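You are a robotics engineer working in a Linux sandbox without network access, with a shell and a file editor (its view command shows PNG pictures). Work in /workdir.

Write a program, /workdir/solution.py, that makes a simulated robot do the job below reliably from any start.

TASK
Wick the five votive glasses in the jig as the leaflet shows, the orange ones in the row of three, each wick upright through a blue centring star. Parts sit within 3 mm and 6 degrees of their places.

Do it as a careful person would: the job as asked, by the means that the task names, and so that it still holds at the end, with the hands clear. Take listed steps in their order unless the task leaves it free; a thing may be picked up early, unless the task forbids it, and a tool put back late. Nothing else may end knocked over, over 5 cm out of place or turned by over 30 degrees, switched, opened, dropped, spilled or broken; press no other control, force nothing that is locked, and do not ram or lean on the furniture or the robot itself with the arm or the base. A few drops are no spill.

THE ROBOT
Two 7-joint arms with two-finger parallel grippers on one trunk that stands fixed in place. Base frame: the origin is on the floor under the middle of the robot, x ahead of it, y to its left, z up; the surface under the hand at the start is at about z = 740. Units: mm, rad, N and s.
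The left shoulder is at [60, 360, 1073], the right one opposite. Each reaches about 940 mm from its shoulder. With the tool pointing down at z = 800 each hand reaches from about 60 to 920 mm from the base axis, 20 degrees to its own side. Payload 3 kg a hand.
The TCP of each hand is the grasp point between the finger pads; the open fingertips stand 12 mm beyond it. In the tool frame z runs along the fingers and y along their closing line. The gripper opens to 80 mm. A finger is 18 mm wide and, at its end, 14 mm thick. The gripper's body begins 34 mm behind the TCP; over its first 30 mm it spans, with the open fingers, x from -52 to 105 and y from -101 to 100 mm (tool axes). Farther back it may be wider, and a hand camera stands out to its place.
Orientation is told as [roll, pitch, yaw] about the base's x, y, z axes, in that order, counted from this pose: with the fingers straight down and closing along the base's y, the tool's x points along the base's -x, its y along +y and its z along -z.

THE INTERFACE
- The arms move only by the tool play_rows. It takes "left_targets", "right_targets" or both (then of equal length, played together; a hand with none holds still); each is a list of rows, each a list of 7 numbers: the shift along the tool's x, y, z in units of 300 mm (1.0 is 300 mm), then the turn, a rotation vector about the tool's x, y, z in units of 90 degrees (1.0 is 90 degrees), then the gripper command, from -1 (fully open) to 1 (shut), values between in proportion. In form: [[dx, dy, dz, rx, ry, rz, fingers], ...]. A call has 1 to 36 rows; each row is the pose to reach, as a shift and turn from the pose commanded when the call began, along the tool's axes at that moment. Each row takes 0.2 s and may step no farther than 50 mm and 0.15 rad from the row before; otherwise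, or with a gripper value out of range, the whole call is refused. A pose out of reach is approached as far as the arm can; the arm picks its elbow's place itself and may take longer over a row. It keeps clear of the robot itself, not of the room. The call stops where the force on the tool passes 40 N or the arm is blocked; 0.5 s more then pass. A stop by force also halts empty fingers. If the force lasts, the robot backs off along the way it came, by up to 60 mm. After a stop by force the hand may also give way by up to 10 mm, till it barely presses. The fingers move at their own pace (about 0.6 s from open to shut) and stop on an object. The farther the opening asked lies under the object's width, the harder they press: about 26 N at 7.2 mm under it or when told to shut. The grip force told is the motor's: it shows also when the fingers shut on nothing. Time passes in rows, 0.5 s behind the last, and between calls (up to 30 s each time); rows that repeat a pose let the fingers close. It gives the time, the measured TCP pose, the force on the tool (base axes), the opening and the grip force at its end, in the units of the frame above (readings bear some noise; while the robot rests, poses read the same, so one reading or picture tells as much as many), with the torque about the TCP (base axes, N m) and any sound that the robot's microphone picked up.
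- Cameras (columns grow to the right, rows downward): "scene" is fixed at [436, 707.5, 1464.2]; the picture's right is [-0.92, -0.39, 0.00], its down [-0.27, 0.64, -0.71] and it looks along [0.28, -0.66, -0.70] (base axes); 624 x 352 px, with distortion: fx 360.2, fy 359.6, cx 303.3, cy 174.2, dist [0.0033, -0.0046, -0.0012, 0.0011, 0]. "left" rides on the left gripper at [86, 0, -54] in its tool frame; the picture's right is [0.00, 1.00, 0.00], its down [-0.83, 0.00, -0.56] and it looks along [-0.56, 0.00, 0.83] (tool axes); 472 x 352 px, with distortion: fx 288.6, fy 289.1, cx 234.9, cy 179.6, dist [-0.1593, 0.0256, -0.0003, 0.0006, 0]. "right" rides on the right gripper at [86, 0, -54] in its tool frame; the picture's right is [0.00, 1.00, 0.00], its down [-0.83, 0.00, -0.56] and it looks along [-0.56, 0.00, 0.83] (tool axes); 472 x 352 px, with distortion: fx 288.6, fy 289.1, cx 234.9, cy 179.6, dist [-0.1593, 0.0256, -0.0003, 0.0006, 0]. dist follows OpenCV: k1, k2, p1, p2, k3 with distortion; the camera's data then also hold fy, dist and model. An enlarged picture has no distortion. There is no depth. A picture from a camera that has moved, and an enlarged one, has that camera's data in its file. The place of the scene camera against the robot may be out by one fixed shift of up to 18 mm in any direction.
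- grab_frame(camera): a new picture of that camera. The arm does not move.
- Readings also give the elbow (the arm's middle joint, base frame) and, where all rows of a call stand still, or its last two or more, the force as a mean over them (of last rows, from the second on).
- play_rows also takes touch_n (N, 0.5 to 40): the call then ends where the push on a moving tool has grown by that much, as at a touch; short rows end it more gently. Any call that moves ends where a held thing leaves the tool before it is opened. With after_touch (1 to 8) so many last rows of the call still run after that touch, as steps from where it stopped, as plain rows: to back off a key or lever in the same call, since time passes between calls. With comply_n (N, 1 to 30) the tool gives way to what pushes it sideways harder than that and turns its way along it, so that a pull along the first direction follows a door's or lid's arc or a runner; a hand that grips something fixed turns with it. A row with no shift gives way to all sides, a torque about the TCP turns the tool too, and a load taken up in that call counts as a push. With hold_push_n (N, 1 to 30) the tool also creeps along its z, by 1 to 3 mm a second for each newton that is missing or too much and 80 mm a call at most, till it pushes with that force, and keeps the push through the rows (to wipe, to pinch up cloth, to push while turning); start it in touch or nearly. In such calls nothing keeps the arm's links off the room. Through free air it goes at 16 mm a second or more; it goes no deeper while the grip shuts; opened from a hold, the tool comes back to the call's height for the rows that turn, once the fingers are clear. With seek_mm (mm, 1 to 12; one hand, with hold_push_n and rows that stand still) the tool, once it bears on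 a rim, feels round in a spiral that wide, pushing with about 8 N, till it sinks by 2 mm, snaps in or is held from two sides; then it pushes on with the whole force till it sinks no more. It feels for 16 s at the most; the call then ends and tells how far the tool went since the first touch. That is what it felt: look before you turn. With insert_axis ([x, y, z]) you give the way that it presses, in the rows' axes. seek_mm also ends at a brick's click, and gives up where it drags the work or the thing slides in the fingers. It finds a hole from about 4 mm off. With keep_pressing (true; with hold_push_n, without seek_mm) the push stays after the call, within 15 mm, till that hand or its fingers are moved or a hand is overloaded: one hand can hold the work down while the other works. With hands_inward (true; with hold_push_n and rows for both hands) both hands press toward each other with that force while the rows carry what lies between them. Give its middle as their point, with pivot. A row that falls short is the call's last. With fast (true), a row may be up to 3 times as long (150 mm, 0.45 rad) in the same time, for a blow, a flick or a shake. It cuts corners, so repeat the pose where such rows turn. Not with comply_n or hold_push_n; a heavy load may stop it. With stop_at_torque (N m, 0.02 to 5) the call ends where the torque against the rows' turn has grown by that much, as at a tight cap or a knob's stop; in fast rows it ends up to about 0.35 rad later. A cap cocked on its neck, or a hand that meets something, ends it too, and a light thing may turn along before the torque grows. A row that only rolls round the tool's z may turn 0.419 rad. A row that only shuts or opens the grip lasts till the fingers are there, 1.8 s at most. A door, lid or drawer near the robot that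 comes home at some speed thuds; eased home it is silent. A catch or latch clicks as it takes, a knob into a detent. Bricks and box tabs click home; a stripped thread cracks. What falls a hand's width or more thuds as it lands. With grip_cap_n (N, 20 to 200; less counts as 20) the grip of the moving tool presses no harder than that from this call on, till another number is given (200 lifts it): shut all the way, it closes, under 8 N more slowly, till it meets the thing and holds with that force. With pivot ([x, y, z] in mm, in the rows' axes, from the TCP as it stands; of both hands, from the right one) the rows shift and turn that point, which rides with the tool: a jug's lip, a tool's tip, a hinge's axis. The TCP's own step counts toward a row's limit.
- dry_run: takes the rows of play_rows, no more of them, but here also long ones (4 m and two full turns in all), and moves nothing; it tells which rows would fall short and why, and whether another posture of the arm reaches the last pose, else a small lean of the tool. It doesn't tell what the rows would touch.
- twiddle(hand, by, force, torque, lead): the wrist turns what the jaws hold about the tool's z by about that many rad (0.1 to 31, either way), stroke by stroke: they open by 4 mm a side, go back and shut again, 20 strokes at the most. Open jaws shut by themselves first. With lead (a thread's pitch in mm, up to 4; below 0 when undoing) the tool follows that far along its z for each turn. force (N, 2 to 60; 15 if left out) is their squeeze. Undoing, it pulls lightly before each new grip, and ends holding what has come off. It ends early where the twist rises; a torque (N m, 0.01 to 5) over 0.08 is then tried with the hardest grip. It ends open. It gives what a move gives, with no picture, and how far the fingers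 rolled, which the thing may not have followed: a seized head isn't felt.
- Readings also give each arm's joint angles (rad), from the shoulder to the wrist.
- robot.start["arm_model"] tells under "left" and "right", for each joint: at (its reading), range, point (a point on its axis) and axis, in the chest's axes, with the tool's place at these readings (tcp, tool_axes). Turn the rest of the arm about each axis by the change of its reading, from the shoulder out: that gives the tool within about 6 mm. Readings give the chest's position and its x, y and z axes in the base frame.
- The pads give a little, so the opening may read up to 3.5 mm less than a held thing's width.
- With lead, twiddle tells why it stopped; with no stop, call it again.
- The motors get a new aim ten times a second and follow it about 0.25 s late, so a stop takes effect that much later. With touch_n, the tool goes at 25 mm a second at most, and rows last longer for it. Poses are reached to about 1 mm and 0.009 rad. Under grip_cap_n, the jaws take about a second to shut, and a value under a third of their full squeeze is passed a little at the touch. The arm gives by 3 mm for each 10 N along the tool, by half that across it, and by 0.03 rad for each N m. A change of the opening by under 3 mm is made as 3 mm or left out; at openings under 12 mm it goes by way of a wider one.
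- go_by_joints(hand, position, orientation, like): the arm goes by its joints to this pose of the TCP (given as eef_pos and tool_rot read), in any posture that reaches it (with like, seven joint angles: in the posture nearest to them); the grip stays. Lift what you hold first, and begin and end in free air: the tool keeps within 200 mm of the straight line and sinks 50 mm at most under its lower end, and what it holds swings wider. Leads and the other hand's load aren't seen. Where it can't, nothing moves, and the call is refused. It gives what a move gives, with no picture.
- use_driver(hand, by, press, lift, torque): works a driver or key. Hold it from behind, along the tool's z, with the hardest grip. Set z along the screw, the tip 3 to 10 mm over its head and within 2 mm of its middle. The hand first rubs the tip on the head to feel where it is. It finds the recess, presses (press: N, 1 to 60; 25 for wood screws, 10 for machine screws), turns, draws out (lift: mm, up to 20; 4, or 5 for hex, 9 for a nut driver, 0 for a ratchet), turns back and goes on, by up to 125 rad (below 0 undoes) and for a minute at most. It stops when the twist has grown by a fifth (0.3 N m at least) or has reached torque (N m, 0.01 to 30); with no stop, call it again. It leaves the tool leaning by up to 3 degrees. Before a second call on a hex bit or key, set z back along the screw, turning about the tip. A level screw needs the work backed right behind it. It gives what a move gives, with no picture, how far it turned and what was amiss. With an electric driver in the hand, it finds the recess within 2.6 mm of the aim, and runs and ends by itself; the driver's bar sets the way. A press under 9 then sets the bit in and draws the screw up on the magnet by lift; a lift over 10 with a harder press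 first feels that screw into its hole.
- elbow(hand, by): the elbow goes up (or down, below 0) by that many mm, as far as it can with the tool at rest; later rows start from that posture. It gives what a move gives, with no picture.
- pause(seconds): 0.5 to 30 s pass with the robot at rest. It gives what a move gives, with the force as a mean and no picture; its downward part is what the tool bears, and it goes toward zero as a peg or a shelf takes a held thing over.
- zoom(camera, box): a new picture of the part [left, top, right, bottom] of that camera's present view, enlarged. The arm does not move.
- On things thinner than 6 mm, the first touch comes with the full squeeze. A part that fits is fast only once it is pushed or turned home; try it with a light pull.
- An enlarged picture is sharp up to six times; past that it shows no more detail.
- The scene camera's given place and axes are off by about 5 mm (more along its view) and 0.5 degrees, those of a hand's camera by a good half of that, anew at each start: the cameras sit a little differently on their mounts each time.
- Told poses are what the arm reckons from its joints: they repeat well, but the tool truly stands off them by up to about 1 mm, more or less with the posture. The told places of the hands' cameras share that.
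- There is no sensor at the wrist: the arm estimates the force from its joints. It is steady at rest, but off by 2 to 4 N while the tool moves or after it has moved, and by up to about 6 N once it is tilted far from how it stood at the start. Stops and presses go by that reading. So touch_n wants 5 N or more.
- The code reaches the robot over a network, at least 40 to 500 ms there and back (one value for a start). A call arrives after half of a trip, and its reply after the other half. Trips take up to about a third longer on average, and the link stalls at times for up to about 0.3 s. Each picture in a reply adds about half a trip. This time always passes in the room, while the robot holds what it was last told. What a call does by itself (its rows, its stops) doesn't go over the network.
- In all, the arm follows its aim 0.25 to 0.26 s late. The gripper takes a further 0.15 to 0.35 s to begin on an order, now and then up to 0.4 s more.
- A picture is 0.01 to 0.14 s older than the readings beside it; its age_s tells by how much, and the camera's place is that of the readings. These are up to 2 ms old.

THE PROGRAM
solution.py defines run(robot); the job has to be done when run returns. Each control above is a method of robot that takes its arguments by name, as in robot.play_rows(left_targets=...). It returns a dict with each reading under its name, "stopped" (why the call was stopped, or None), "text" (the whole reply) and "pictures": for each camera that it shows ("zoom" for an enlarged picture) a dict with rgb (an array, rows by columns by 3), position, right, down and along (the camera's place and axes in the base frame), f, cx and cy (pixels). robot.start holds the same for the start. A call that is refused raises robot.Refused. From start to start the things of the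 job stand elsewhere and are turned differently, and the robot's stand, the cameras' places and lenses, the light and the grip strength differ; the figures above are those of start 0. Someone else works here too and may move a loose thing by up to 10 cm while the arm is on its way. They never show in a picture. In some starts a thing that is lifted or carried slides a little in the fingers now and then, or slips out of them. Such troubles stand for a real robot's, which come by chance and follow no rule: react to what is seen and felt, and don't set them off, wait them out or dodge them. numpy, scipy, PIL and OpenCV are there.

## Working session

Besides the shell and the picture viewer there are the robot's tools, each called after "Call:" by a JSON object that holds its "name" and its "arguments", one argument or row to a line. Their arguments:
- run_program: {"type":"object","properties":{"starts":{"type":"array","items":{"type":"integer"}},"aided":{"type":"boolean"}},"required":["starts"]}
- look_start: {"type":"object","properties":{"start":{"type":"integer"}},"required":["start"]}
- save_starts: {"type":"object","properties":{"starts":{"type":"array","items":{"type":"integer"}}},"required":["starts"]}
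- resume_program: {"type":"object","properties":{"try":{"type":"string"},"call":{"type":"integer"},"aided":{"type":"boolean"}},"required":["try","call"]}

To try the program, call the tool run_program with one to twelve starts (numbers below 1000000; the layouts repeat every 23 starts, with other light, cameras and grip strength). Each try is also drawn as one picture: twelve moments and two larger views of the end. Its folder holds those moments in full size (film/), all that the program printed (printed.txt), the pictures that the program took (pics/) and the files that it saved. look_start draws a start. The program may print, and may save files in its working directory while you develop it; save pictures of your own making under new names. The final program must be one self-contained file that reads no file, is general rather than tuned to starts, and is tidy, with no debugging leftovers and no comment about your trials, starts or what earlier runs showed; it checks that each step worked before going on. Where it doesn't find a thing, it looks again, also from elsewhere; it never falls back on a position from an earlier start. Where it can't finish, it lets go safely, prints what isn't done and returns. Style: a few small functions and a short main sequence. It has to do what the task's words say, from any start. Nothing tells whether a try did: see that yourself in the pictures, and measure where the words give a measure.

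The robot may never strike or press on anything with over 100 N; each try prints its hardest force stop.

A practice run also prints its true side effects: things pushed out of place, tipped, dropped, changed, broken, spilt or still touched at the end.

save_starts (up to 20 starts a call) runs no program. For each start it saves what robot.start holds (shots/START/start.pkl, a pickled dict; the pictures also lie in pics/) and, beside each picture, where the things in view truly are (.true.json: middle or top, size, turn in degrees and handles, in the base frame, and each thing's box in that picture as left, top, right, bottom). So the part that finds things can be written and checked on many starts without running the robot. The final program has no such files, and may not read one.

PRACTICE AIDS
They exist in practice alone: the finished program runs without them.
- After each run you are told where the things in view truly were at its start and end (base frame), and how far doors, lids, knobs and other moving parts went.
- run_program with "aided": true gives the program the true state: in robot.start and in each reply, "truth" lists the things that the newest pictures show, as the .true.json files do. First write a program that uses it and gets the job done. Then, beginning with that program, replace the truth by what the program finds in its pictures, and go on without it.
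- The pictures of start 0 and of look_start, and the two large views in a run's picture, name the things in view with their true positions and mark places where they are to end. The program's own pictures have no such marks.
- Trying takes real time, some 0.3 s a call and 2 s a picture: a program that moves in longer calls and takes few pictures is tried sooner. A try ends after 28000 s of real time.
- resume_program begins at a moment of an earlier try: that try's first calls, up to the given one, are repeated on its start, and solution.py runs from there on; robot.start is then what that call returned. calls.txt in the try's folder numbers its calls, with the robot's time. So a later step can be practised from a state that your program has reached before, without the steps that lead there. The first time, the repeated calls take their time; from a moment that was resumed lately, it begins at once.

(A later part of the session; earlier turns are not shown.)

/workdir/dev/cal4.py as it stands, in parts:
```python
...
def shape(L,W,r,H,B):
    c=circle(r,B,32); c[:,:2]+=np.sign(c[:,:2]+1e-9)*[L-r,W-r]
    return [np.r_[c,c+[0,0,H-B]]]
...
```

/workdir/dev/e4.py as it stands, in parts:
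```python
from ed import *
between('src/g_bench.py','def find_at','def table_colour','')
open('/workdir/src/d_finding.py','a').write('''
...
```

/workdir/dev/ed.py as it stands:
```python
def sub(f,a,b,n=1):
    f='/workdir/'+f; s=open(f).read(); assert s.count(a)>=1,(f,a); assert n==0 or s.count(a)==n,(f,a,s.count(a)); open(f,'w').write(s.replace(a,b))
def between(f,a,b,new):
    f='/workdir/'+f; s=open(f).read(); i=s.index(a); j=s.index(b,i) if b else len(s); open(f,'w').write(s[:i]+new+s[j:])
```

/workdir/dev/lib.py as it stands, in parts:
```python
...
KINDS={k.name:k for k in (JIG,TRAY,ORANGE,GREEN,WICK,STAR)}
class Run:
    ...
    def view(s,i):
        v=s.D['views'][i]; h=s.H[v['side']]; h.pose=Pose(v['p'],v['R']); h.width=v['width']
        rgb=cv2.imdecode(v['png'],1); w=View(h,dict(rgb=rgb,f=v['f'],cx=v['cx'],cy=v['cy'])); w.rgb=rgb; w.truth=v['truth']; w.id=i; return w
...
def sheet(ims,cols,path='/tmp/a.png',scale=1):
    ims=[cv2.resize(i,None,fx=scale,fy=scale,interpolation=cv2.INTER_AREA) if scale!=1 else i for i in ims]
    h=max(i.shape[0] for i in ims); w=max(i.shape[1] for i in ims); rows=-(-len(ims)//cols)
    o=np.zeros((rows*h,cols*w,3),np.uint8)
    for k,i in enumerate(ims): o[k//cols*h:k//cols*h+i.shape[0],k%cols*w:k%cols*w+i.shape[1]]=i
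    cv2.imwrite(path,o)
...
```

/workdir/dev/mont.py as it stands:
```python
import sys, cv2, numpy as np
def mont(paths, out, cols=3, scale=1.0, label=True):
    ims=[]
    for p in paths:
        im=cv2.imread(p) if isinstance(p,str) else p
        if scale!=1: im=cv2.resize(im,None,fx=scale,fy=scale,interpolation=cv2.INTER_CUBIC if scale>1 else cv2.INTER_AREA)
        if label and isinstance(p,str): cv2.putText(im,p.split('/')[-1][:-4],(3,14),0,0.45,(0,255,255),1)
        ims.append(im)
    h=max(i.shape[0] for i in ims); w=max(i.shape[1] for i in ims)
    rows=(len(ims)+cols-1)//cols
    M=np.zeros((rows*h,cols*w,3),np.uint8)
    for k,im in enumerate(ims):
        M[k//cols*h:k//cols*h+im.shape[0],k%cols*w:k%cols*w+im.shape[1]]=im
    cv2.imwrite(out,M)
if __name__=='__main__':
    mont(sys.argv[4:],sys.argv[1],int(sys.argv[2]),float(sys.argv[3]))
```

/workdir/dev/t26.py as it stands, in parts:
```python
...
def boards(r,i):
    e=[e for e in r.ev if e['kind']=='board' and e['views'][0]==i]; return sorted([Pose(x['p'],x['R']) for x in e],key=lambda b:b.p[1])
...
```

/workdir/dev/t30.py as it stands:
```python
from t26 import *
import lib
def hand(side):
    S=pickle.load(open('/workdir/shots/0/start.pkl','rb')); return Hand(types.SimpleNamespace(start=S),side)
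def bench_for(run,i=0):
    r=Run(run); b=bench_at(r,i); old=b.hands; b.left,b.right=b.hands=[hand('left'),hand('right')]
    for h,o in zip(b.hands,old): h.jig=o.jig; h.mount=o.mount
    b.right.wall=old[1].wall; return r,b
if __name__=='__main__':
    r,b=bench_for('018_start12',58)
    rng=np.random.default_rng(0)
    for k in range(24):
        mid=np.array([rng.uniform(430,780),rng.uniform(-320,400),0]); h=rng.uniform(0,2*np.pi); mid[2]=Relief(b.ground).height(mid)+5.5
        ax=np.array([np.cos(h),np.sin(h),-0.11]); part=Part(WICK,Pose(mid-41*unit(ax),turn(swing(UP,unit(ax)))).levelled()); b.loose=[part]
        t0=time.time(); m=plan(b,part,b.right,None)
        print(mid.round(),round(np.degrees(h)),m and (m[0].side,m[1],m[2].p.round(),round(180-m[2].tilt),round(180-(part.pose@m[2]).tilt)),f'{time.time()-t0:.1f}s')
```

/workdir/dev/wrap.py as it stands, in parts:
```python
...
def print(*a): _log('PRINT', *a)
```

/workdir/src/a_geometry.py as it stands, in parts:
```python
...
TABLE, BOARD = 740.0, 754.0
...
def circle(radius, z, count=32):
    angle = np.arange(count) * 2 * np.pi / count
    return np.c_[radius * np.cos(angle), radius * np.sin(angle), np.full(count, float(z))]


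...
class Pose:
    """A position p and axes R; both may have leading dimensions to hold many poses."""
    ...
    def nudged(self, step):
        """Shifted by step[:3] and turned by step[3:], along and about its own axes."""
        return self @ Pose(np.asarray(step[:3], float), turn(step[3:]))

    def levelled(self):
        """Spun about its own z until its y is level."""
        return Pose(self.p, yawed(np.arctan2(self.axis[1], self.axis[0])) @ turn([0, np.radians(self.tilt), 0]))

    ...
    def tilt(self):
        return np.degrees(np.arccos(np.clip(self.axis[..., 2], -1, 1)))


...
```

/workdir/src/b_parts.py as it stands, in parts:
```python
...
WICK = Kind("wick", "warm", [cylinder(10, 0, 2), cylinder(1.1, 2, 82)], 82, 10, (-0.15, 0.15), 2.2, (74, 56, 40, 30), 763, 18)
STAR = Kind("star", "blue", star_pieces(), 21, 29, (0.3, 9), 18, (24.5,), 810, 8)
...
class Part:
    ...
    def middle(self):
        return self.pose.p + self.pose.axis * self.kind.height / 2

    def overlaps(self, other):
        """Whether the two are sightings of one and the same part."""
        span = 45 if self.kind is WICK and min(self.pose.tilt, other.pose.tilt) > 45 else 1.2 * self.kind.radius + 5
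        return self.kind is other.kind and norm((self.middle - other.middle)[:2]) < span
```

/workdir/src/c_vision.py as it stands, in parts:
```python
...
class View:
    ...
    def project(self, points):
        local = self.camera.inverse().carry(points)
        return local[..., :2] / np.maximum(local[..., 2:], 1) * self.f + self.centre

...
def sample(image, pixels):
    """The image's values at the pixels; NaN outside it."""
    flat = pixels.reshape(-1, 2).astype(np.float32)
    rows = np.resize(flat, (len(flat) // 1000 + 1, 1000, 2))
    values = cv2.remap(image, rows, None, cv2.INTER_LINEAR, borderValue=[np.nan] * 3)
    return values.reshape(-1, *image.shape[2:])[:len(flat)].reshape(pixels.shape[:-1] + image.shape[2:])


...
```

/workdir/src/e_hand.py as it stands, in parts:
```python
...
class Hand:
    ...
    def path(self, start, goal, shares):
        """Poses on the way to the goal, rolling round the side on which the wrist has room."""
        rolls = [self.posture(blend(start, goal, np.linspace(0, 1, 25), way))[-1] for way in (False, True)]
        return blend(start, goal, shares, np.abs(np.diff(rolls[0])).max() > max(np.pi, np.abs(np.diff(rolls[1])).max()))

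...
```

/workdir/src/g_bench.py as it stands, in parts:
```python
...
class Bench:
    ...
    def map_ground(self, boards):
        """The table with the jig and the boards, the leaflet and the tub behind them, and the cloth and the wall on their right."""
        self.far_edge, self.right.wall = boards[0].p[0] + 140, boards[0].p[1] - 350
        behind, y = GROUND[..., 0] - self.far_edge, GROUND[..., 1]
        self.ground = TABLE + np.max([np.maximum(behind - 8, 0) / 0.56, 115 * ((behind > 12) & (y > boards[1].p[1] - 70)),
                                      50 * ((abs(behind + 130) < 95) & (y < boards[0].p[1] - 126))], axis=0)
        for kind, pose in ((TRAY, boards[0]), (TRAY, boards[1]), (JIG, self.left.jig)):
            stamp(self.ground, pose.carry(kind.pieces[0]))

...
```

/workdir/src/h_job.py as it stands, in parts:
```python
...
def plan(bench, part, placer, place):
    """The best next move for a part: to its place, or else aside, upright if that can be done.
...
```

Call:
{"name": "run_program", "arguments": {
  "starts": [0,24,26,27,29,32,13,14,15,16],
  "aided": true
}}

```text
start 0: the program ran to its end; ended at 741 s after 391 calls; force stops 0; side effects: none; picture: runs/019_start0/film.png
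truly, at the start (base frame, mm): wicking jig middle [704.0, 87.0, 755.0], turned -178.0 degrees; votive glass middle [852.0, 193.0, 777.0], turned 133.0 degrees; votive wick middle [858.0, -133.0, 792.0], turned 90.0 degrees; wick centring star middle [759.0, -95.0, 758.0], turned 26.0 degrees; votive glass middle [852.0, 423.0, 784.0], turned -162.0 degrees; votive wick middle [858.0, -179.0, 792.0], turned 90.0 degrees; wick centring star middle [773.0, -225.0, 765.0], turned -90.0 degrees; votive glass middle [741.0, 241.0, 784.0], turned 93.0 degrees; votive wick middle [858.0, -225.0, 792.0], turned 90.0 degrees; wick centring star middle [704.0, -248.0, 764.0], turned 105.0 degrees; votive glass middle [729.0, 397.0, 784.0], turned 180.0 degrees; votive wick middle [858.0, -271.0, 792.0], turned 90.0 degrees; wick centring star middle [678.0, -142.0, 764.0], turned 126.0 degrees; votive glass middle [543.0, 387.0, 765.0], turned 87.0 degrees; votive wick middle [858.0, -317.0, 792.0], turned 90.0 degrees; wick centring star middle [590.0, -122.0, 750.0], turned -1.0 degrees
truly, at the end (base frame, mm): wicking jig middle [704.0, 87.0, 755.0], turned -178.0 degrees; votive glass middle [852.0, 193.0, 777.0], turned 133.0 degrees; votive wick middle [858.0, -133.0, 792.0], turned 90.0 degrees; wick centring star middle [759.0, -95.0, 758.0], turned 26.0 degrees; votive glass middle [705.0, 51.0, 786.0], turned 134.0 degrees; votive wick middle [858.0, -179.0, 792.0], turned 90.0 degrees; wick centring star middle [773.0, -225.0, 765.0], turned -90.0 degrees; votive glass middle [800.0, 54.0, 786.0], turned 124.0 degrees; votive wick middle [858.0, -225.0, 792.0], turned 90.0 degrees; wick centring star middle [704.0, -248.0, 764.0], turned 105.0 degrees;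 votive glass middle [729.0, 397.0, 784.0], turned 180.0 degrees; votive wick middle [858.0, -271.0, 792.0], turned 90.0 degrees; wick centring star middle [678.0, -142.0, 764.0], turned 126.0 degrees; votive glass middle [461.0, 42.0, 770.0], turned 51.0 degrees; votive wick middle [858.0, -317.0, 792.0], turned 90.0 degrees; wick centring star middle [590.0, -122.0, 750.0], turned -1.0 degrees

start 24: the program ran to its end; ended at 1096 s after 657 calls; force stops 0; side effects: none; picture: runs/019_start24/film.png
truly, at the start (base frame, mm): wicking jig middle [656.0, 122.0, 755.0], turned -7.0 degrees; votive glass middle [808.0, 323.0, 784.0], turned 8.0 degrees; votive wick middle [808.0, -83.0, 792.0], turned 90.0 degrees; wick centring star middle [745.0, -43.0, 761.0], turned -115.0 degrees; votive glass middle [739.0, 451.0, 784.0], turned -166.0 degrees; votive wick middle [808.0, -129.0, 792.0], turned 90.0 degrees; wick centring star middle [653.0, -88.0, 764.0], turned 87.0 degrees; votive glass middle [654.0, 299.0, 784.0], turned -106.0 degrees; votive wick middle [808.0, -175.0, 792.0], turned 90.0 degrees; wick centring star middle [705.0, -220.0, 765.0], turned 168.0 degrees; votive glass middle [657.0, 545.0, 777.0], turned 134.0 degrees; votive wick middle [808.0, -221.0, 792.0], turned 90.0 degrees; wick centring star middle [526.0, -48.0, 750.0], turned -1.0 degrees; votive glass middle [636.0, 428.0, 784.0], turned -115.0 degrees; votive wick middle [808.0, -267.0, 792.0], turned 90.0 degrees; wick centring star middle [634.0, -215.0, 764.0], turned -90.0 degrees
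truly, at the end (base frame, mm): wicking jig middle [656.0, 122.0, 755.0], turned -7.0 degrees; votive glass middle [754.0, 147.0, 786.0], turned -41.0 degrees; votive wick middle [605.0, 88.0, 803.0], turned 154.0 degrees; wick centring star middle [702.0, 74.0, 820.0], turned -126.0 degrees; votive glass middle [661.0, 158.0, 786.0], turned 169.0 degrees; votive wick middle [753.0, 146.0, 803.0], turned 65.0 degrees; wick centring star middle [748.0, 145.0, 820.0], turned 113.0 degrees; votive glass middle [567.0, 169.0, 786.0], turned -129.0 degrees; votive wick middle [661.0, 158.0, 803.0], turned 112.0 degrees; wick centring star middle [609.0, 85.0, 820.0], turned -126.0 degrees; votive glass middle [698.0, 77.0, 786.0], turned 109.0 degrees; votive wick middle [567.0, 168.0, 803.0], turned 123.0 degrees; wick centring star middle [562.0, 167.0, 820.0], turned 113.0 degrees; votive glass middle [605.0, 88.0, 786.0], turned -137.0 degrees; votive wick middle [698.0, 78.0, 803.0], turned 104.0 degrees; wick centring star middle [665.0, 155.0, 820.0], turned -127.0 degrees

start 26: the program ran to its end; ended at 1389 s after 761 calls; force stops 0; side effects: none; picture: runs/019_start26/film.png
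truly, at the start (base frame, mm): wicking jig middle [662.0, 83.0, 755.0], turned 1.0 degrees; votive glass middle [690.0, 305.0, 784.0], turned -36.0 degrees; votive wick middle [758.0, -83.0, 792.0], turned 90.0 degrees; wick centring star middle [674.0, -100.0, 764.0], turned -90.0 degrees; votive glass middle [622.0, 584.0, 765.0], turned 5.0 degrees; votive wick middle [758.0, -129.0, 792.0], turned 90.0 degrees; wick centring star middle [674.0, -175.0, 765.0], turned -90.0 degrees; votive glass middle [608.0, 225.0, 765.0], turned -174.0 degrees; votive wick middle [758.0, -175.0, 792.0], turned 90.0 degrees; wick centring star middle [674.0, -250.0, 764.0], turned -90.0 degrees; votive glass middle [603.0, 446.0, 784.0], turned -24.0 degrees; votive wick middle [758.0, -221.0, 792.0], turned 90.0 degrees; wick centring star middle [584.0, -135.0, 764.0], turned -90.0 degrees; votive glass middle [496.0, 428.0, 777.0], turned -8.0 degrees; votive wick middle [758.0, -267.0, 792.0], turned 90.0 degrees; wick centring star middle [593.0, -231.0, 764.0], turned -136.0 degrees
truly, at the end (base frame, mm): wicking jig middle [663.0, 83.0, 755.0], turned 1.0 degrees; votive glass middle [757.0, 121.0, 786.0], turned -31.0 degrees; votive wick middle [569.0, 117.0, 803.0], turned 121.0 degrees; wick centring star middle [621.0, 39.0, 820.0], turned -119.0 degrees; votive glass middle [663.0, 119.0, 786.0], turned -96.0 degrees; votive wick middle [617.0, 42.0, 803.0], turned 98.0 degrees; wick centring star middle [762.0, 118.0, 820.0], turned -119.0 degrees; votive glass middle [569.0, 117.0, 786.0], turned -149.0 degrees; votive wick middle [757.0, 120.0, 803.0], turned 64.0 degrees; wick centring star middle [716.0, 43.0, 820.0], turned -119.0 degrees; votive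 glass middle [617.0, 42.0, 786.0], turned -67.0 degrees; votive wick middle [663.0, 119.0, 803.0], turned 78.0 degrees; wick centring star middle [574.0, 115.0, 820.0], turned -119.0 degrees; votive glass middle [711.0, 44.0, 786.0], turned -95.0 degrees; votive wick middle [711.0, 45.0, 803.0], turned 73.0 degrees; wick centring star middle [659.0, 116.0, 820.0], turned 122.0 degrees

start 27: the program ran to its end; ended at 892 s after 436 calls; force stops 0; side effects: none; picture: runs/019_start27/film.png
truly, at the start (base frame, mm): wicking jig middle [628.0, 115.0, 755.0], turned -90.0 degrees; votive glass middle [732.0, 397.0, 784.0], turned -88.0 degrees; votive wick middle [758.0, -83.0, 792.0], turned 90.0 degrees; wick centring star middle [809.0, -141.0, 755.0], turned -170.0 degrees; votive glass middle [755.0, 475.0, 784.0], turned -13.0 degrees; votive wick middle [758.0, -129.0, 792.0], turned 90.0 degrees; wick centring star middle [663.0, -92.0, 764.0], turned 114.0 degrees; votive glass middle [751.0, 225.0, 765.0], turned 179.0 degrees; votive wick middle [758.0, -175.0, 792.0], turned 90.0 degrees; wick centring star middle [701.0, -230.0, 765.0], turned 117.0 degrees; votive glass middle [628.0, 528.0, 784.0], turned -153.0 degrees; votive wick middle [758.0, -221.0, 792.0], turned 90.0 degrees; wick centring star middle [584.0, -135.0, 764.0], turned -90.0 degrees; votive glass middle [513.0, 381.0, 784.0], turned 44.0 degrees; votive wick middle [758.0, -267.0, 792.0], turned 90.0 degrees; wick centring star middle [570.0, -255.0, 764.0], turned -76.0 degrees
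truly, at the end (base frame, mm): wicking jig middle [628.0, 115.0, 755.0], turned -90.0 degrees; votive glass middle [664.0, 209.0, 786.0], turned -163.0 degrees; votive wick middle [758.0, -83.0, 792.0], turned 90.0 degrees; wick centring star middle [809.0, -141.0, 755.0], turned -170.0 degrees; votive glass middle [665.0, 115.0, 786.0], turned -98.0 degrees; votive wick middle [758.0, -129.0, 792.0], turned 90.0 degrees; wick centring star middle [663.0, -92.0, 764.0], turned 114.0 degrees; votive glass middle [751.0, 225.0, 765.0], turned 179.0 degrees; votive wick middle [758.0, -175.0, 792.0], turned 90.0 degrees; wick centring star middle [701.0, -230.0, 765.0], turned 117.0 degrees; votive glass middle [628.0, 528.0, 784.0], turned -153.0 degrees; votive wick middle [758.0, -221.0, 792.0], turned 90.0 degrees; wick centring star middle [584.0, -135.0, 764.0], turned -90.0 degrees; votive glass middle [513.0, 381.0, 784.0], turned 44.0 degrees; votive wick middle [758.0, -267.0, 792.0], turned 90.0 degrees; wick centring star middle [570.0, -255.0, 764.0], turned -76.0 degrees

start 29: the program ran to its end; ended at 1346 s after 723 calls; force stops 0; side effects: none; picture: runs/019_start29/film.png
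truly, at the start (base frame, mm): wicking jig middle [698.0, 136.0, 755.0], turned 9.0 degrees; votive glass middle [802.0, 329.0, 784.0], turned -139.0 degrees; votive wick middle [807.0, -68.0, 792.0], turned 90.0 degrees; wick centring star middle [745.0, -64.0, 765.0], turned -179.0 degrees; votive glass middle [832.0, 450.0, 784.0], turned -159.0 degrees; votive wick middle [807.0, -114.0, 792.0], turned 90.0 degrees; wick centring star middle [687.0, -161.0, 765.0], turned 180.0 degrees; votive glass middle [714.0, 333.0, 784.0], turned 25.0 degrees; votive wick middle [807.0, -160.0, 792.0], turned 90.0 degrees; wick centring star middle [723.0, -235.0, 764.0], turned -90.0 degrees; votive glass middle [677.0, 591.0, 765.0], turned 177.0 degrees; votive wick middle [807.0, -206.0, 792.0], turned 90.0 degrees; wick centring star middle [554.0, -40.0, 755.0], turned 70.0 degrees; votive glass middle [506.0, 327.0, 765.0], turned 95.0 degrees; votive wick middle [807.0, -252.0, 792.0], turned 90.0 degrees; wick centring star middle [630.0, -235.0, 764.0], turned -111.0 degrees
truly, at the end (base frame, mm): wicking jig middle [698.0, 136.0, 755.0], turned 9.0 degrees; votive glass middle [693.0, 172.0, 786.0], turned 146.0 degrees; votive wick middle [750.0, 105.0, 803.0], turned 90.0 degrees; wick centring star middle [663.0, 86.0, 820.0], turned -110.0 degrees; votive glass middle [785.0, 187.0, 786.0], turned -98.0 degrees; votive wick middle [692.0, 172.0, 803.0], turned 90.0 degrees; wick centring star middle [689.0, 169.0, 820.0], turned 130.0 degrees; votive glass middle [600.0, 157.0, 786.0], turned 14.0 degrees; votive wick middle [600.0, 156.0, 803.0], turned 171.0 degrees; wick centring star middle [780.0, 184.0, 820.0], turned 129.0 degrees; votive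 glass middle [751.0, 104.0, 786.0], turned 95.0 degrees; votive wick middle [658.0, 89.0, 803.0], turned 138.0 degrees; wick centring star middle [750.0, 111.0, 820.0], turned 9.0 degrees; votive glass middle [658.0, 89.0, 786.0], turned -24.0 degrees; votive wick middle [784.0, 187.0, 803.0], turned 35.0 degrees; wick centring star middle [595.0, 153.0, 820.0], turned 130.0 degrees

start 32: the program ran to its end; ended at 1190 s after 705 calls; force stops 0; side effects: none; picture: runs/019_start32/film.png
truly, at the start (base frame, mm): wicking jig middle [628.0, 15.0, 755.0], turned -90.0 degrees; votive glass middle [775.0, 236.0, 784.0], turned -177.0 degrees; votive wick middle [758.0, -183.0, 792.0], turned 90.0 degrees; wick centring star middle [698.0, -241.0, 764.0], turned -60.0 degrees; votive glass middle [702.0, 403.0, 784.0], turned -111.0 degrees; votive wick middle [758.0, -229.0, 792.0], turned 90.0 degrees; wick centring star middle [810.0, -311.0, 755.0], turned -159.0 degrees; votive glass middle [676.0, 216.0, 784.0], turned 52.0 degrees; votive wick middle [758.0, -275.0, 792.0], turned 90.0 degrees; wick centring star middle [687.0, -327.0, 764.0], turned 50.0 degrees; votive glass middle [705.0, 327.0, 784.0], turned 101.0 degrees; votive wick middle [758.0, -321.0, 792.0], turned 90.0 degrees; wick centring star middle [563.0, -296.0, 764.0], turned 81.0 degrees; votive glass middle [569.0, 263.0, 784.0], turned 23.0 degrees; votive wick middle [758.0, -367.0, 792.0], turned 90.0 degrees; wick centring star middle [467.0, -174.0, 750.0], turned 20.0 degrees
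truly, at the end (base frame, mm): wicking jig middle [628.0, 15.0, 755.0], turned -90.0 degrees; votive glass middle [664.0, -79.0, 786.0], turned 161.0 degrees; votive wick middle [665.0, 109.0, 803.0], turned 82.0 degrees; wick centring star middle [670.0, -78.0, 820.0], turned -90.0 degrees; votive glass middle [665.0, 16.0, 786.0], turned -144.0 degrees; votive wick middle [664.0, -78.0, 803.0], turned 104.0 degrees; wick centring star middle [810.0, -311.0, 755.0], turned -159.0 degrees; votive glass middle [665.0, 109.0, 786.0], turned 27.0 degrees; votive wick middle [665.0, 16.0, 803.0], turned 119.0 degrees; wick centring star middle [585.0, 68.0, 820.0], turned 30.0 degrees; votive glass middle [589.0, -32.0, 786.0], turned 65.0 degrees; votive wick middle [589.0, -31.0, 803.0], turned 122.0 degrees; wick centring star middle [662.0, 11.0, 820.0], turned 150.0 degrees; votive glass middle [588.0, 62.0, 786.0], turned 1.0 degrees; votive wick middle [589.0, 62.0, 803.0], turned 137.0 degrees; wick board middle [658.0, -275.0, 747.0], turned -90.0 degrees

start 13: the program ran to its end; ended at 1219 s after 677 calls; force stops 0; side effects: none; picture: runs/019_start13/film.png
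truly, at the start (base frame, mm): wicking jig middle [629.0, 144.0, 755.0], turned 7.0 degrees; votive glass middle [683.0, 366.0, 784.0], turned 128.0 degrees; votive wick middle [758.0, -83.0, 792.0], turned 90.0 degrees; wick centring star middle [608.0, -62.0, 762.0], turned 92.0 degrees; votive glass middle [612.0, 592.0, 765.0], turned -3.0 degrees; votive wick middle [758.0, -129.0, 792.0], turned 90.0 degrees; wick centring star middle [687.0, -134.0, 765.0], turned -160.0 degrees; votive glass middle [783.0, 430.0, 784.0], turned 92.0 degrees; votive wick middle [758.0, -175.0, 792.0], turned 90.0 degrees; wick centring star middle [674.0, -250.0, 764.0], turned -90.0 degrees; votive glass middle [683.0, 546.0, 777.0], turned -4.0 degrees; votive wick middle [758.0, -221.0, 792.0], turned 90.0 degrees; wick centring star middle [469.0, -42.0, 750.0], turned -40.0 degrees; votive glass middle [471.0, 326.0, 770.0], turned -179.0 degrees; votive wick middle [758.0, -267.0, 792.0], turned 90.0 degrees; wick centring star middle [577.0, -192.0, 764.0], turned 106.0 degrees
truly, at the end (base frame, mm): wicking jig middle [629.0, 144.0, 755.0], turned 7.0 degrees; votive glass middle [625.0, 180.0, 786.0], turned 102.0 degrees; votive wick middle [626.0, 179.0, 803.0], turned 104.0 degrees; wick centring star middle [677.0, 107.0, 820.0], turned 125.0 degrees; votive glass middle [531.0, 169.0, 786.0], turned -55.0 degrees; votive wick middle [681.0, 109.0, 803.0], turned 78.0 degrees; wick centring star middle [593.0, 97.0, 820.0], turned -113.0 degrees; votive glass middle [718.0, 192.0, 786.0], turned -11.0 degrees; votive wick middle [587.0, 99.0, 803.0], turned 106.0 degrees; wick centring star middle [716.0, 197.0, 820.0], turned 6.0 degrees; votive glass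 middle [681.0, 110.0, 786.0], turned 3.0 degrees; votive wick middle [717.0, 191.0, 803.0], turned 134.0 degrees; wick centring star middle [531.0, 174.0, 820.0], turned 7.0 degrees; votive glass middle [587.0, 99.0, 786.0], turned 102.0 degrees; votive wick middle [532.0, 169.0, 803.0], turned 136.0 degrees; wick centring star middle [625.0, 185.0, 820.0], turned 7.0 degrees

start 14: the program ran to its end; ended at 1326 s after 702 calls; force stops 0; side effects: none; picture: runs/019_start14/film.png
truly, at the start (base frame, mm): wicking jig middle [678.0, 115.0, 755.0], turned -90.0 degrees; votive glass middle [823.0, 382.0, 784.0], turned -155.0 degrees; votive wick middle [797.0, -72.0, 792.0], turned 90.0 degrees; wick centring star middle [712.0, -89.0, 764.0], turned -90.0 degrees; votive glass middle [762.0, 503.0, 784.0], turned 92.0 degrees; votive wick middle [797.0, -118.0, 792.0], turned 90.0 degrees; wick centring star middle [712.0, -164.0, 764.0], turned -90.0 degrees; votive glass middle [714.0, 363.0, 784.0], turned 13.0 degrees; votive wick middle [797.0, -164.0, 792.0], turned 90.0 degrees; wick centring star middle [712.0, -239.0, 764.0], turned -90.0 degrees; votive glass middle [645.0, 587.0, 765.0], turned 0.0 degrees; votive wick middle [797.0, -210.0, 792.0], turned 90.0 degrees; wick centring star middle [622.0, -124.0, 764.0], turned -90.0 degrees; votive glass middle [547.0, 412.0, 777.0], turned -88.0 degrees; votive wick middle [797.0, -256.0, 792.0], turned 90.0 degrees; wick centring star middle [622.0, -204.0, 764.0], turned -90.0 degrees
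truly, at the end (base frame, mm): wicking jig middle [678.0, 115.0, 755.0], turned -90.0 degrees; votive glass middle [715.0, 21.0, 786.0], turned -110.0 degrees; votive wick middle [639.0, 68.0, 803.0], turned 147.0 degrees; wick centring star middle [645.0, 162.0, 820.0], turned -90.0 degrees; votive glass middle [714.0, 115.0, 786.0], turned 58.0 degrees; votive wick middle [639.0, 162.0, 803.0], turned 93.0 degrees; wick centring star middle [720.0, 21.0, 820.0], turned -90.0 degrees; votive glass middle [715.0, 209.0, 786.0], turned -8.0 degrees; votive wick middle [715.0, 21.0, 803.0], turned 116.0 degrees; wick centring star middle [644.0, 68.0, 820.0], turned -91.0 degrees; votive glass middle [639.0, 162.0, 786.0], turned -38.0 degrees; votive wick middle [715.0, 209.0, 803.0], turned 172.0 degrees; wick centring star middle [721.0, 209.0, 820.0], turned -91.0 degrees; votive glass middle [638.0, 68.0, 786.0], turned 152.0 degrees; votive wick middle [715.0, 115.0, 803.0], turned 112.0 degrees; wick centring star middle [711.0, 110.0, 820.0], turned 150.0 degrees

start 15: the program ran to its end; ended at 1010 s after 467 calls; force stops 0; side effects: none; picture: runs/019_start15/film.png
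truly, at the start (base frame, mm): wicking jig middle [628.0, 115.0, 755.0], turned -90.0 degrees; votive glass middle [745.0, 221.0, 765.0], turned -1.0 degrees; votive wick middle [758.0, -83.0, 792.0], turned 90.0 degrees; wick centring star middle [625.0, -64.0, 760.0], turned -178.0 degrees; votive glass middle [699.0, 500.0, 784.0], turned 107.0 degrees; votive wick middle [758.0, -129.0, 792.0], turned 90.0 degrees; wick centring star middle [673.0, -175.0, 765.0], turned -90.0 degrees; votive glass middle [681.0, 334.0, 784.0], turned -21.0 degrees; votive wick middle [758.0, -175.0, 792.0], turned 90.0 degrees; wick centring star middle [674.0, -250.0, 764.0], turned -90.0 degrees; votive glass middle [760.0, 389.0, 784.0], turned -178.0 degrees; votive wick middle [758.0, -221.0, 792.0], turned 90.0 degrees; wick centring star middle [583.0, -135.0, 764.0], turned -90.0 degrees; votive glass middle [532.0, 381.0, 784.0], turned 152.0 degrees; votive wick middle [758.0, -267.0, 792.0], turned 90.0 degrees; wick centring star middle [584.0, -215.0, 764.0], turned -90.0 degrees
truly, at the end (base frame, mm): wicking jig middle [628.0, 115.0, 755.0], turned -90.0 degrees; votive glass middle [745.0, 221.0, 765.0], turned -1.0 degrees; votive wick middle [758.0, -83.0, 792.0], turned 90.0 degrees; wick centring star middle [625.0, -64.0, 760.0], turned -178.0 degrees; votive glass middle [664.0, 115.0, 786.0], turned 80.0 degrees; votive wick middle [758.0, -129.0, 792.0], turned 90.0 degrees; wick centring star middle [673.0, -175.0, 765.0], turned -90.0 degrees; votive glass middle [665.0, 209.0, 786.0], turned -33.0 degrees; votive wick middle [758.0, -175.0, 792.0], turned 90.0 degrees; wick centring star middle [674.0, -250.0, 764.0], turned -90.0 degrees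; votive glass middle [760.0, 389.0, 784.0], turned -178.0 degrees; votive wick middle [758.0, -221.0, 792.0], turned 90.0 degrees; wick centring star middle [583.0, -135.0, 764.0], turned -90.0 degrees; votive glass middle [532.0, 381.0, 784.0], turned 152.0 degrees; votive wick middle [758.0, -267.0, 792.0], turned 90.0 degrees; wick centring star middle [584.0, -215.0, 764.0], turned -90.0 degrees

start 16: the program ran to its end; ended at 1089 s after 646 calls; force stops 0; side effects: none; picture: runs/019_start16/film.png
truly, at the start (base frame, mm): wicking jig middle [689.0, 108.0, 755.0], turned -173.0 degrees; votive glass middle [752.0, 333.0, 784.0], turned 20.0 degrees; votive wick middle [808.0, -83.0, 792.0], turned 90.0 degrees; wick centring star middle [723.0, -100.0, 764.0], turned -90.0 degrees; votive glass middle [791.0, 422.0, 784.0], turned 70.0 degrees; votive wick middle [808.0, -129.0, 792.0], turned 90.0 degrees; wick centring star middle [724.0, -175.0, 765.0], turned -90.0 degrees; votive glass middle [709.0, 546.0, 777.0], turned -5.0 degrees; votive wick middle [808.0, -175.0, 792.0], turned 90.0 degrees; wick centring star middle [645.0, -243.0, 764.0], turned 18.0 degrees; votive glass middle [709.0, 463.0, 784.0], turned 73.0 degrees; votive wick middle [808.0, -221.0, 792.0], turned 90.0 degrees; wick centring star middle [634.0, -87.0, 764.0], turned -27.0 degrees; votive glass middle [638.0, 383.0, 784.0], turned -81.0 degrees; votive wick middle [808.0, -267.0, 792.0], turned 90.0 degrees; wick centring star middle [532.0, -81.0, 750.0], turned -177.0 degrees
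truly, at the end (base frame, mm): wicking jig middle [689.0, 108.0, 755.0], turned -173.0 degrees; votive glass middle [787.0, 84.0, 786.0], turned 47.0 degrees; votive wick middle [694.0, 73.0, 803.0], turned 109.0 degrees; wick centring star middle [641.0, 146.0, 820.0], turned -53.0 degrees; votive glass middle [693.0, 72.0, 786.0], turned 18.0 degrees; votive wick middle [787.0, 84.0, 803.0], turned 25.0 degrees; wick centring star middle [732.0, 148.0, 820.0], turned -173.0 degrees; votive glass middle [600.0, 61.0, 786.0], turned -15.0 degrees; votive wick middle [637.0, 143.0, 803.0], turned 119.0 degrees; wick centring star middle [595.0, 63.0, 820.0], turned 67.0 degrees; votive glass middle [637.0, 142.0, 786.0], turned 44.0 degrees; votive wick middle [730.0, 153.0, 803.0], turned 76.0 degrees; wick centring star middle [698.0, 76.0, 820.0], turned -53.0 degrees; votive glass middle [731.0, 153.0, 786.0], turned -104.0 degrees; votive wick middle [600.0, 61.0, 803.0], turned 146.0 degrees; wick centring star middle [782.0, 85.0, 820.0], turned 67.0 degrees
```

```bash
cd /workdir; for s in 0 24 26 27 29 32 13 14 15 16; do echo "== $s"; dev/sm 019_start$s 130 | grep -v 'PICK\|touch_n' | grep -v '^ \|Runtime'; done
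```

```text
== 0
[157 282s] PRINT no hand can take the orange glass
[194 356s] PRINT no hand can take the orange glass
[227 419s] SEARCH wick [858 -134 792]
[236 441s] PRINT no hand can take the orange glass
[268 504s] PRINT no hand can take the orange glass
[303 573s] PRINT no hand can take the orange glass
[335 632s] SEARCH wick [858 -179 792]
[346 658s] PRINT no hand can take the orange glass
[383 717s] SEARCH green glass [460 41 771]
[388 735s] PRINT no hand can take the orange glass
[391 741s] CRASH Traceback (most recent call last):
[391 741s] PRINT CRASH any recoveries')
[391 741s] END cpu 154 min elbow -370.8
== 24
[62 110s] SEARCH wick [807 -82 792]
[144 248s] !! TROUBLE in pick the orange glass has been moved
[144 248s] PRINT the orange glass has been moved
[657 1096s] PRINT All five glasses are wicked.
[657 1096s] END cpu 70 min elbow -356.9
== 26
[63 105s] SEARCH orange glass [623 586 762]
[170 315s] !! TROUBLE in pick the orange glass has been moved
[170 315s] PRINT the orange glass has been moved
[207 384s] SEARCH wick [758 -128 792]
[761 1389s] PRINT All five glasses are wicked.
[761 1389s] END cpu 70 min elbow -372.0
== 27
[61 119s] SEARCH wick [758 -222 792]
[69 134s] SEARCH wick [758 -175 793]
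[144 279s] PRINT no hand can take the orange glass
[179 347s] SEARCH wick [757 -84 791]
[189 374s] PRINT no hand can take the orange glass
[221 438s] SEARCH wick [757 -129 791]
[230 462s] PRINT no hand can take the orange glass
[265 531s] SEARCH wick [757 -222 792]
[275 553s] SEARCH wick [757 -84 792]
[285 577s] PRINT no hand can take the orange glass
[319 643s] SEARCH wick [757 -175 791]
[332 672s] SEARCH wick [717 681 746]
[342 692s] SEARCH wick [665 204 815]
[357 722s] PRINT no hand can take the orange glass
[391 793s] PRINT no hand can take the orange glass
[424 858s] SEARCH wick [758 -222 791]
[434 885s] PRINT no hand can take the orange glass
[436 892s] CRASH Traceback (most recent call last):
[436 892s] PRINT CRASH any recoveries')
[436 892s] END cpu 161 min elbow -354.2
== 29
[61 107s] SEARCH orange glass [802 329 785]
[70 138s] SEARCH wick [896 259 780]
[83 166s] SEARCH wick [808 -161 791]
[723 1346s] PRINT All five glasses are wicked.
[723 1346s] END cpu 56 min elbow -361.0
== 32
[69 123s] !! TROUBLE in pick the orange glass has been moved
[69 123s] PRINT the orange glass has been moved
[553 918s] PRINT no hand can take the star
[583 970s] PRINT no hand can take the star
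[612 1023s] PRINT no hand can take the star
[643 1076s] PRINT no hand can take the star
[674 1132s] PRINT no hand can take the star
[703 1185s] PRINT no hand can take the star
[705 1190s] CRASH Traceback (most recent call last):
[705 1190s] PRINT CRASH any recoveries')
[705 1190s] END cpu 143 min elbow -395.9
== 13
[62 111s] SEARCH green glass [473 325 770]
[73 142s] SEARCH wick [758 -84 791]
[677 1219s] PRINT All five glasses are wicked.
[677 1219s] END cpu 52 min elbow -354.9
== 14
[702 1326s] PRINT All five glasses are wicked.
[702 1326s] END cpu 50 min elbow -354.9
== 15
[62 129s] SEARCH wick [759 -221 791]
[72 152s] SEARCH wick [758 -84 793]
[80 172s] SEARCH star [625 -59 760]
[155 319s] PRINT no hand can take the orange glass
[189 391s] SEARCH wick [757 -84 794]
[197 407s] SEARCH wick [758 -267 793]
[206 428s] SEARCH star [625 -59 759]
[216 451s] PRINT no hand can take the orange glass
[248 521s] SEARCH wick [759 -84 792]
[257 540s] SEARCH star [625 -59 759]
[266 559s] PRINT no hand can take the orange glass
[300 634s] SEARCH wick [758 -84 792]
[308 650s] SEARCH wick [757 -175 793]
[317 672s] PRINT no hand can take the orange glass
[350 744s] SEARCH wick [758 -130 792]
[359 768s] PRINT no hand can take the orange glass
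[392 838s] SEARCH wick [758 -221 793]
[400 855s] SEARCH wick [757 -175 792]
[408 874s] SEARCH star [625 -58 760]
[417 896s] PRINT no hand can take the orange glass
[449 966s] SEARCH wick [757 -84 792]
[457 982s] SEARCH wick [758 -221 792]
[465 1002s] PRINT no hand can take the orange glass
[467 1010s] CRASH Traceback (most recent call last):
[467 1010s] PRINT CRASH any recoveries')
[467 1010s] END cpu 178 min elbow -360.9
== 16
[66 116s] SEARCH wick [807 -175 793]
[558 939s] !! TROUBLE in pick the star has been moved
[558 939s] PRINT the star has been moved
[646 1089s] PRINT All five glasses are wicked.
[646 1089s] END cpu 67 min elbow -362.8
```

```bash
cd /workdir/dev; cat > /tmp/v.py <<'E'
import sys; sys.path.insert(0,'/workdir/dev')
from lib import *
ims=[]
for run,ids in (('019_start0',(1,2,8)),('019_start27',(1,2,8)),('019_start32',(6,7,8))):
    r=Run(run)
    for i in ids: ims.append(cv2.cvtColor(r.view(i).rgb,cv2.COLOR_RGB2BGR))
sheet(ims,3)
E
python3 /tmp/v.py
```

```text
(no output)
```

View /tmp/a.png

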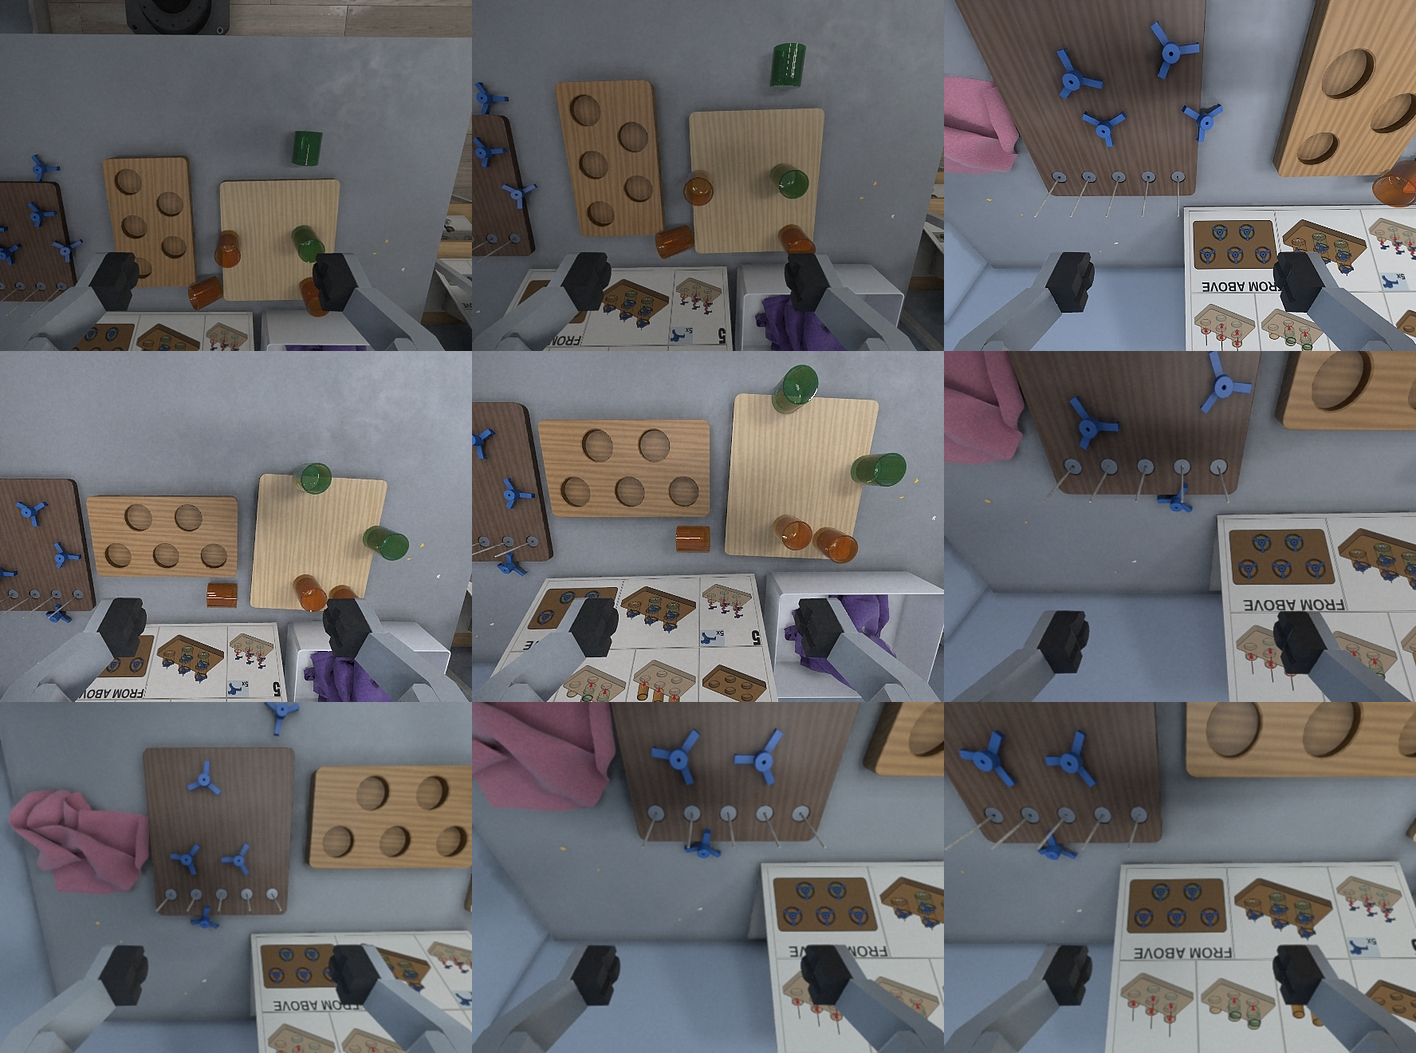

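```bash
cd /workdir/dev; cat > t31.py <<'E'
from t26 import *
ims=[]
for run in ('019_start0','019_start27','019_start32','019_start29','019_start24','019_start14'):
    r=Run(run); B=boards(r,0); fe=B[0].p[0]+140
    print(run,B[0].p,B[1].p,r.H['left'].jig.p)
    X,Y=np.meshgrid(fe+np.arange(-40,80,.8),B[0].p[1]+np.arange(0,760,.5),indexing='ij'); P=np.dstack([X,Y,0*X+740])
    o=[]
    for i in (2,3,8,7):
        v=r.view(i); o.append(sample(np.exp(v.raw),v.project(P)))
    o=np.array(o); left=Y-B[0].p[1]>330
    im=np.where(left[...,None],np.where(np.isfinite(o[0]),o[0],o[1]),np.where(np.isfinite(o[2]),o[2],o[3]))
    im=np.ascontiguousarray(np.nan_to_num(im).clip(0,255).astype(np.uint8)[...,::-1])
    for d in (0,20,40): im[int((d+40)/.8),::6]=(0,0,255)
    for y in range(0,760,50): im[:12,y*2]=(0,255,255); cv2.putText(im,str(y),(y*2,24),0,.4,(0,255,255))
    im[:40,int((B[1].p[1]-B[0].p[1])*2)]=(255,0,0)
    ims.append(im)
sheet(ims,1)
E
python3 t31.py
```

```text
019_start0 [ 757.62 -225.69  740.  ] [748.6  346.96 740.  ] [703.27  87.07 740.  ]
019_start27 [ 658.15 -176.08  740.  ] [651.51 408.18 740.  ] [627.57 114.94 740.  ]
019_start32 [ 658.1  -274.93  740.  ] [657.54 305.02 740.  ] [627.92  15.18 740.  ]
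019_start29 [ 707.12 -160.56  740.  ] [706.45 404.94 740.  ] [697.55 135.3  740.  ]
019_start24 [ 707.04 -175.05  740.  ] [706.99 405.54 740.  ] [655.86 122.22 740.  ]
019_start14 [ 696.08 -165.09  740.  ] [706.39 404.52 740.  ] [677.64 115.24 740.  ]
```

View /tmp/a.png

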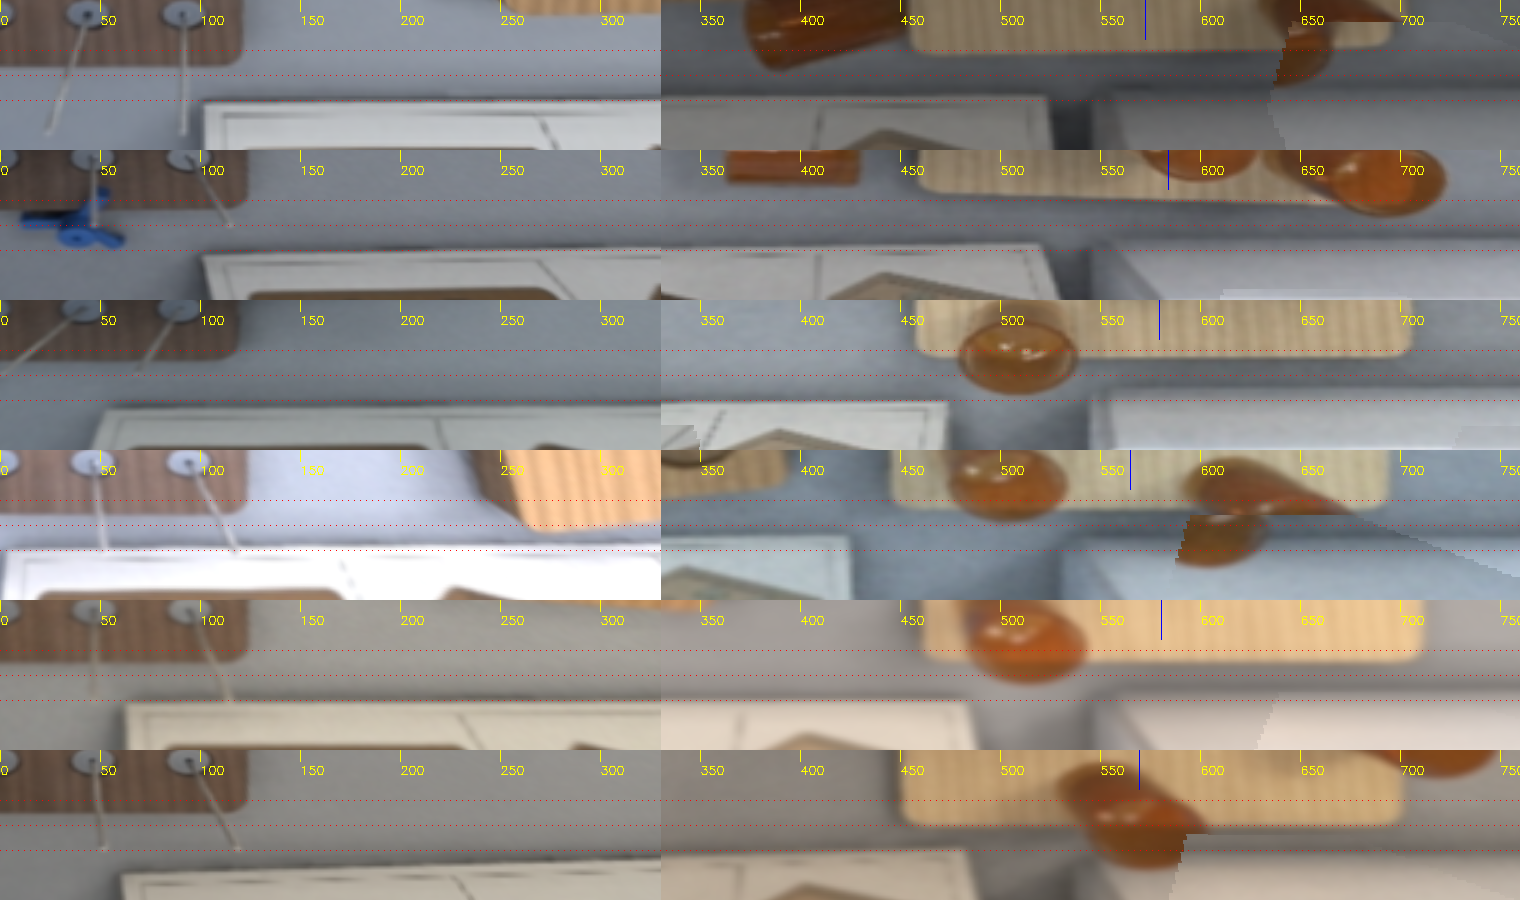

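```bash
cd /workdir/dev; cat > /tmp/e.py <<'E'
import sys; sys.path.insert(0,'/workdir/dev')
from ed import *
sub('src/g_bench.py','''        self.ground = TABLE + np.max([np.maximum(behind - 8, 0) / 0.56, 115 * ((behind > 12) & (y > boards[1].p[1] - 70)),
                                      50 * ((abs(behind + 130) < 95) & (y < boards[0].p[1] - 126))], axis=0)
''','''        leaflet = np.maximum(behind - np.where(y > boards[0].p[1] - 25, 26, 80), 0) / 0.56
        tub = 115 * ((behind > 12) & (y > boards[1].p[1] - 70))
        cloth = 50 * ((abs(behind + 130) < 95) & (y < boards[0].p[1] - 126))
        self.ground = TABLE + np.max([leaflet, tub, cloth], axis=0)
''')
E
python3 /tmp/e.py; cat > t32.py <<'E'
from t30 import *
RUNS=['019_start0','019_start24','017_start2','019_start26','019_start27','017_start5','019_start29','017_start7','017_start8','019_start32','017_start10','017_start11','017_start12','019_start13','019_start14','019_start15','019_start16']
def scene(run):
    r,b=bench_for(run)
    for e in sorted((e for e in r.ev if e['fn']=='recognise' and e['views'][-1]<10 and e['q']>0.3),key=lambda e:-e['q']):
        k=KINDS[e['kind']]; p=Pose(e['p'],e['R']); part=Part(k,p if k is STAR else p.levelled())
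        if not any(part.overlaps(o) for o in b.loose) and (k is not WICK or (e['q']>.5 and p.tilt<10)): b.loose.append(part)
    return b
if __name__=='__main__':
  rng=np.random.default_rng(0)
  for run in RUNS:
    b=scene(run)
    for part in b.loose:
        if part.kind is WICK: continue
        p0=part.pose; out=[]; keep=b.loose
        if part.kind is STAR: b.loose=[p for p in keep if p.kind is STAR]
        for k in range(4):
            part.pose=p0.nudged(rng.normal(size=6)*[.7,.7,.7,.01,.01,.01]); part.pose=part.pose if part.kind is STAR else part.pose.levelled()
            m=plan(b,part,b.right if part.kind is STAR else b.left,None)
            out.append(m and f'{m[0].side[0]}{m[1]-part.kind.width:.0f}{"L" if m[3].tilt[0]>45 else "S"}/{180-(part.pose@m[2]).tilt:.0f}')
        part.pose=p0; b.loose=keep
        if not all(o and '20S' in o for o in out): print(run[4:],part.kind.name,part.middle.round(),round(p0.tilt),out)
E
time python3 t32.py
```

```text
start0 orange glass [852. 193. 776.] 56 [None, None, None, None]
start27 orange glass [750. 224. 765.] 92 [None, None, None, None]
start29 orange glass [831. 449. 785.] 1 [None, 'l20S/19', 'l20S/19', 'l20S/18']
start7 green glass [496. 347. 766.] 90 ['l20L/9', 'l20S/25', 'l20S/25', 'l20S/25']
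start7 orange glass [825. 503. 785.] 1 [None, 'l20S/19', None, None]
start8 green glass [447. 347. 765.] 92 ['l20L/9', 'l20L/18', 'l20L/8', 'l20L/9']
start14 green glass [645. 588. 766.] 93 ['l20L/8', 'l20L/7', 'l20L/7', 'l20L/7']
start15 orange glass [744. 220. 765.] 90 [None, None, None, None]
real	0m24.456s
user	0m24.475s
sys	0m0.160s
```

```bash
cd /workdir/dev; cat > t33.py <<'E'
from t26 import *
ims=[]
for run in ('019_start0','019_start27','017_start7','019_start29'):
    r=Run(run); B=boards(r,0); fe=B[0].p[0]+140
    row=[]
    for i in (1,2,3):
        v=r.view(i); im=cv2.cvtColor(v.rgb,cv2.COLOR_RGB2BGR); s=3
        im=cv2.resize(im,None,fx=s,fy=s,interpolation=cv2.INTER_CUBIC)
        for dx,z,c in ((30,740,(0,0,255)),(30,830,(0,255,255)),(12,855,(255,0,255))):
            P=np.array([[fe+dx,y,z] for y in np.arange(B[1].p[1]-40,B[1].p[1]+250,6)])
            for u in v.project(P): cv2.circle(im,tuple(int(x) for x in (u+.5)*s),1,c,-1)
        c=(v.project(np.array([[fe+30,B[1].p[1]+70,780]]))[0]*s).astype(int); x0=np.clip(c[0]-250,0,im.shape[1]-500); y0=np.clip(c[1]-120,0,im.shape[0]-240)
        ims.append(im[y0:y0+240,x0:x0+500])
sheet(ims,3)
E
python3 t33.py
```

```text
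(no output)
```

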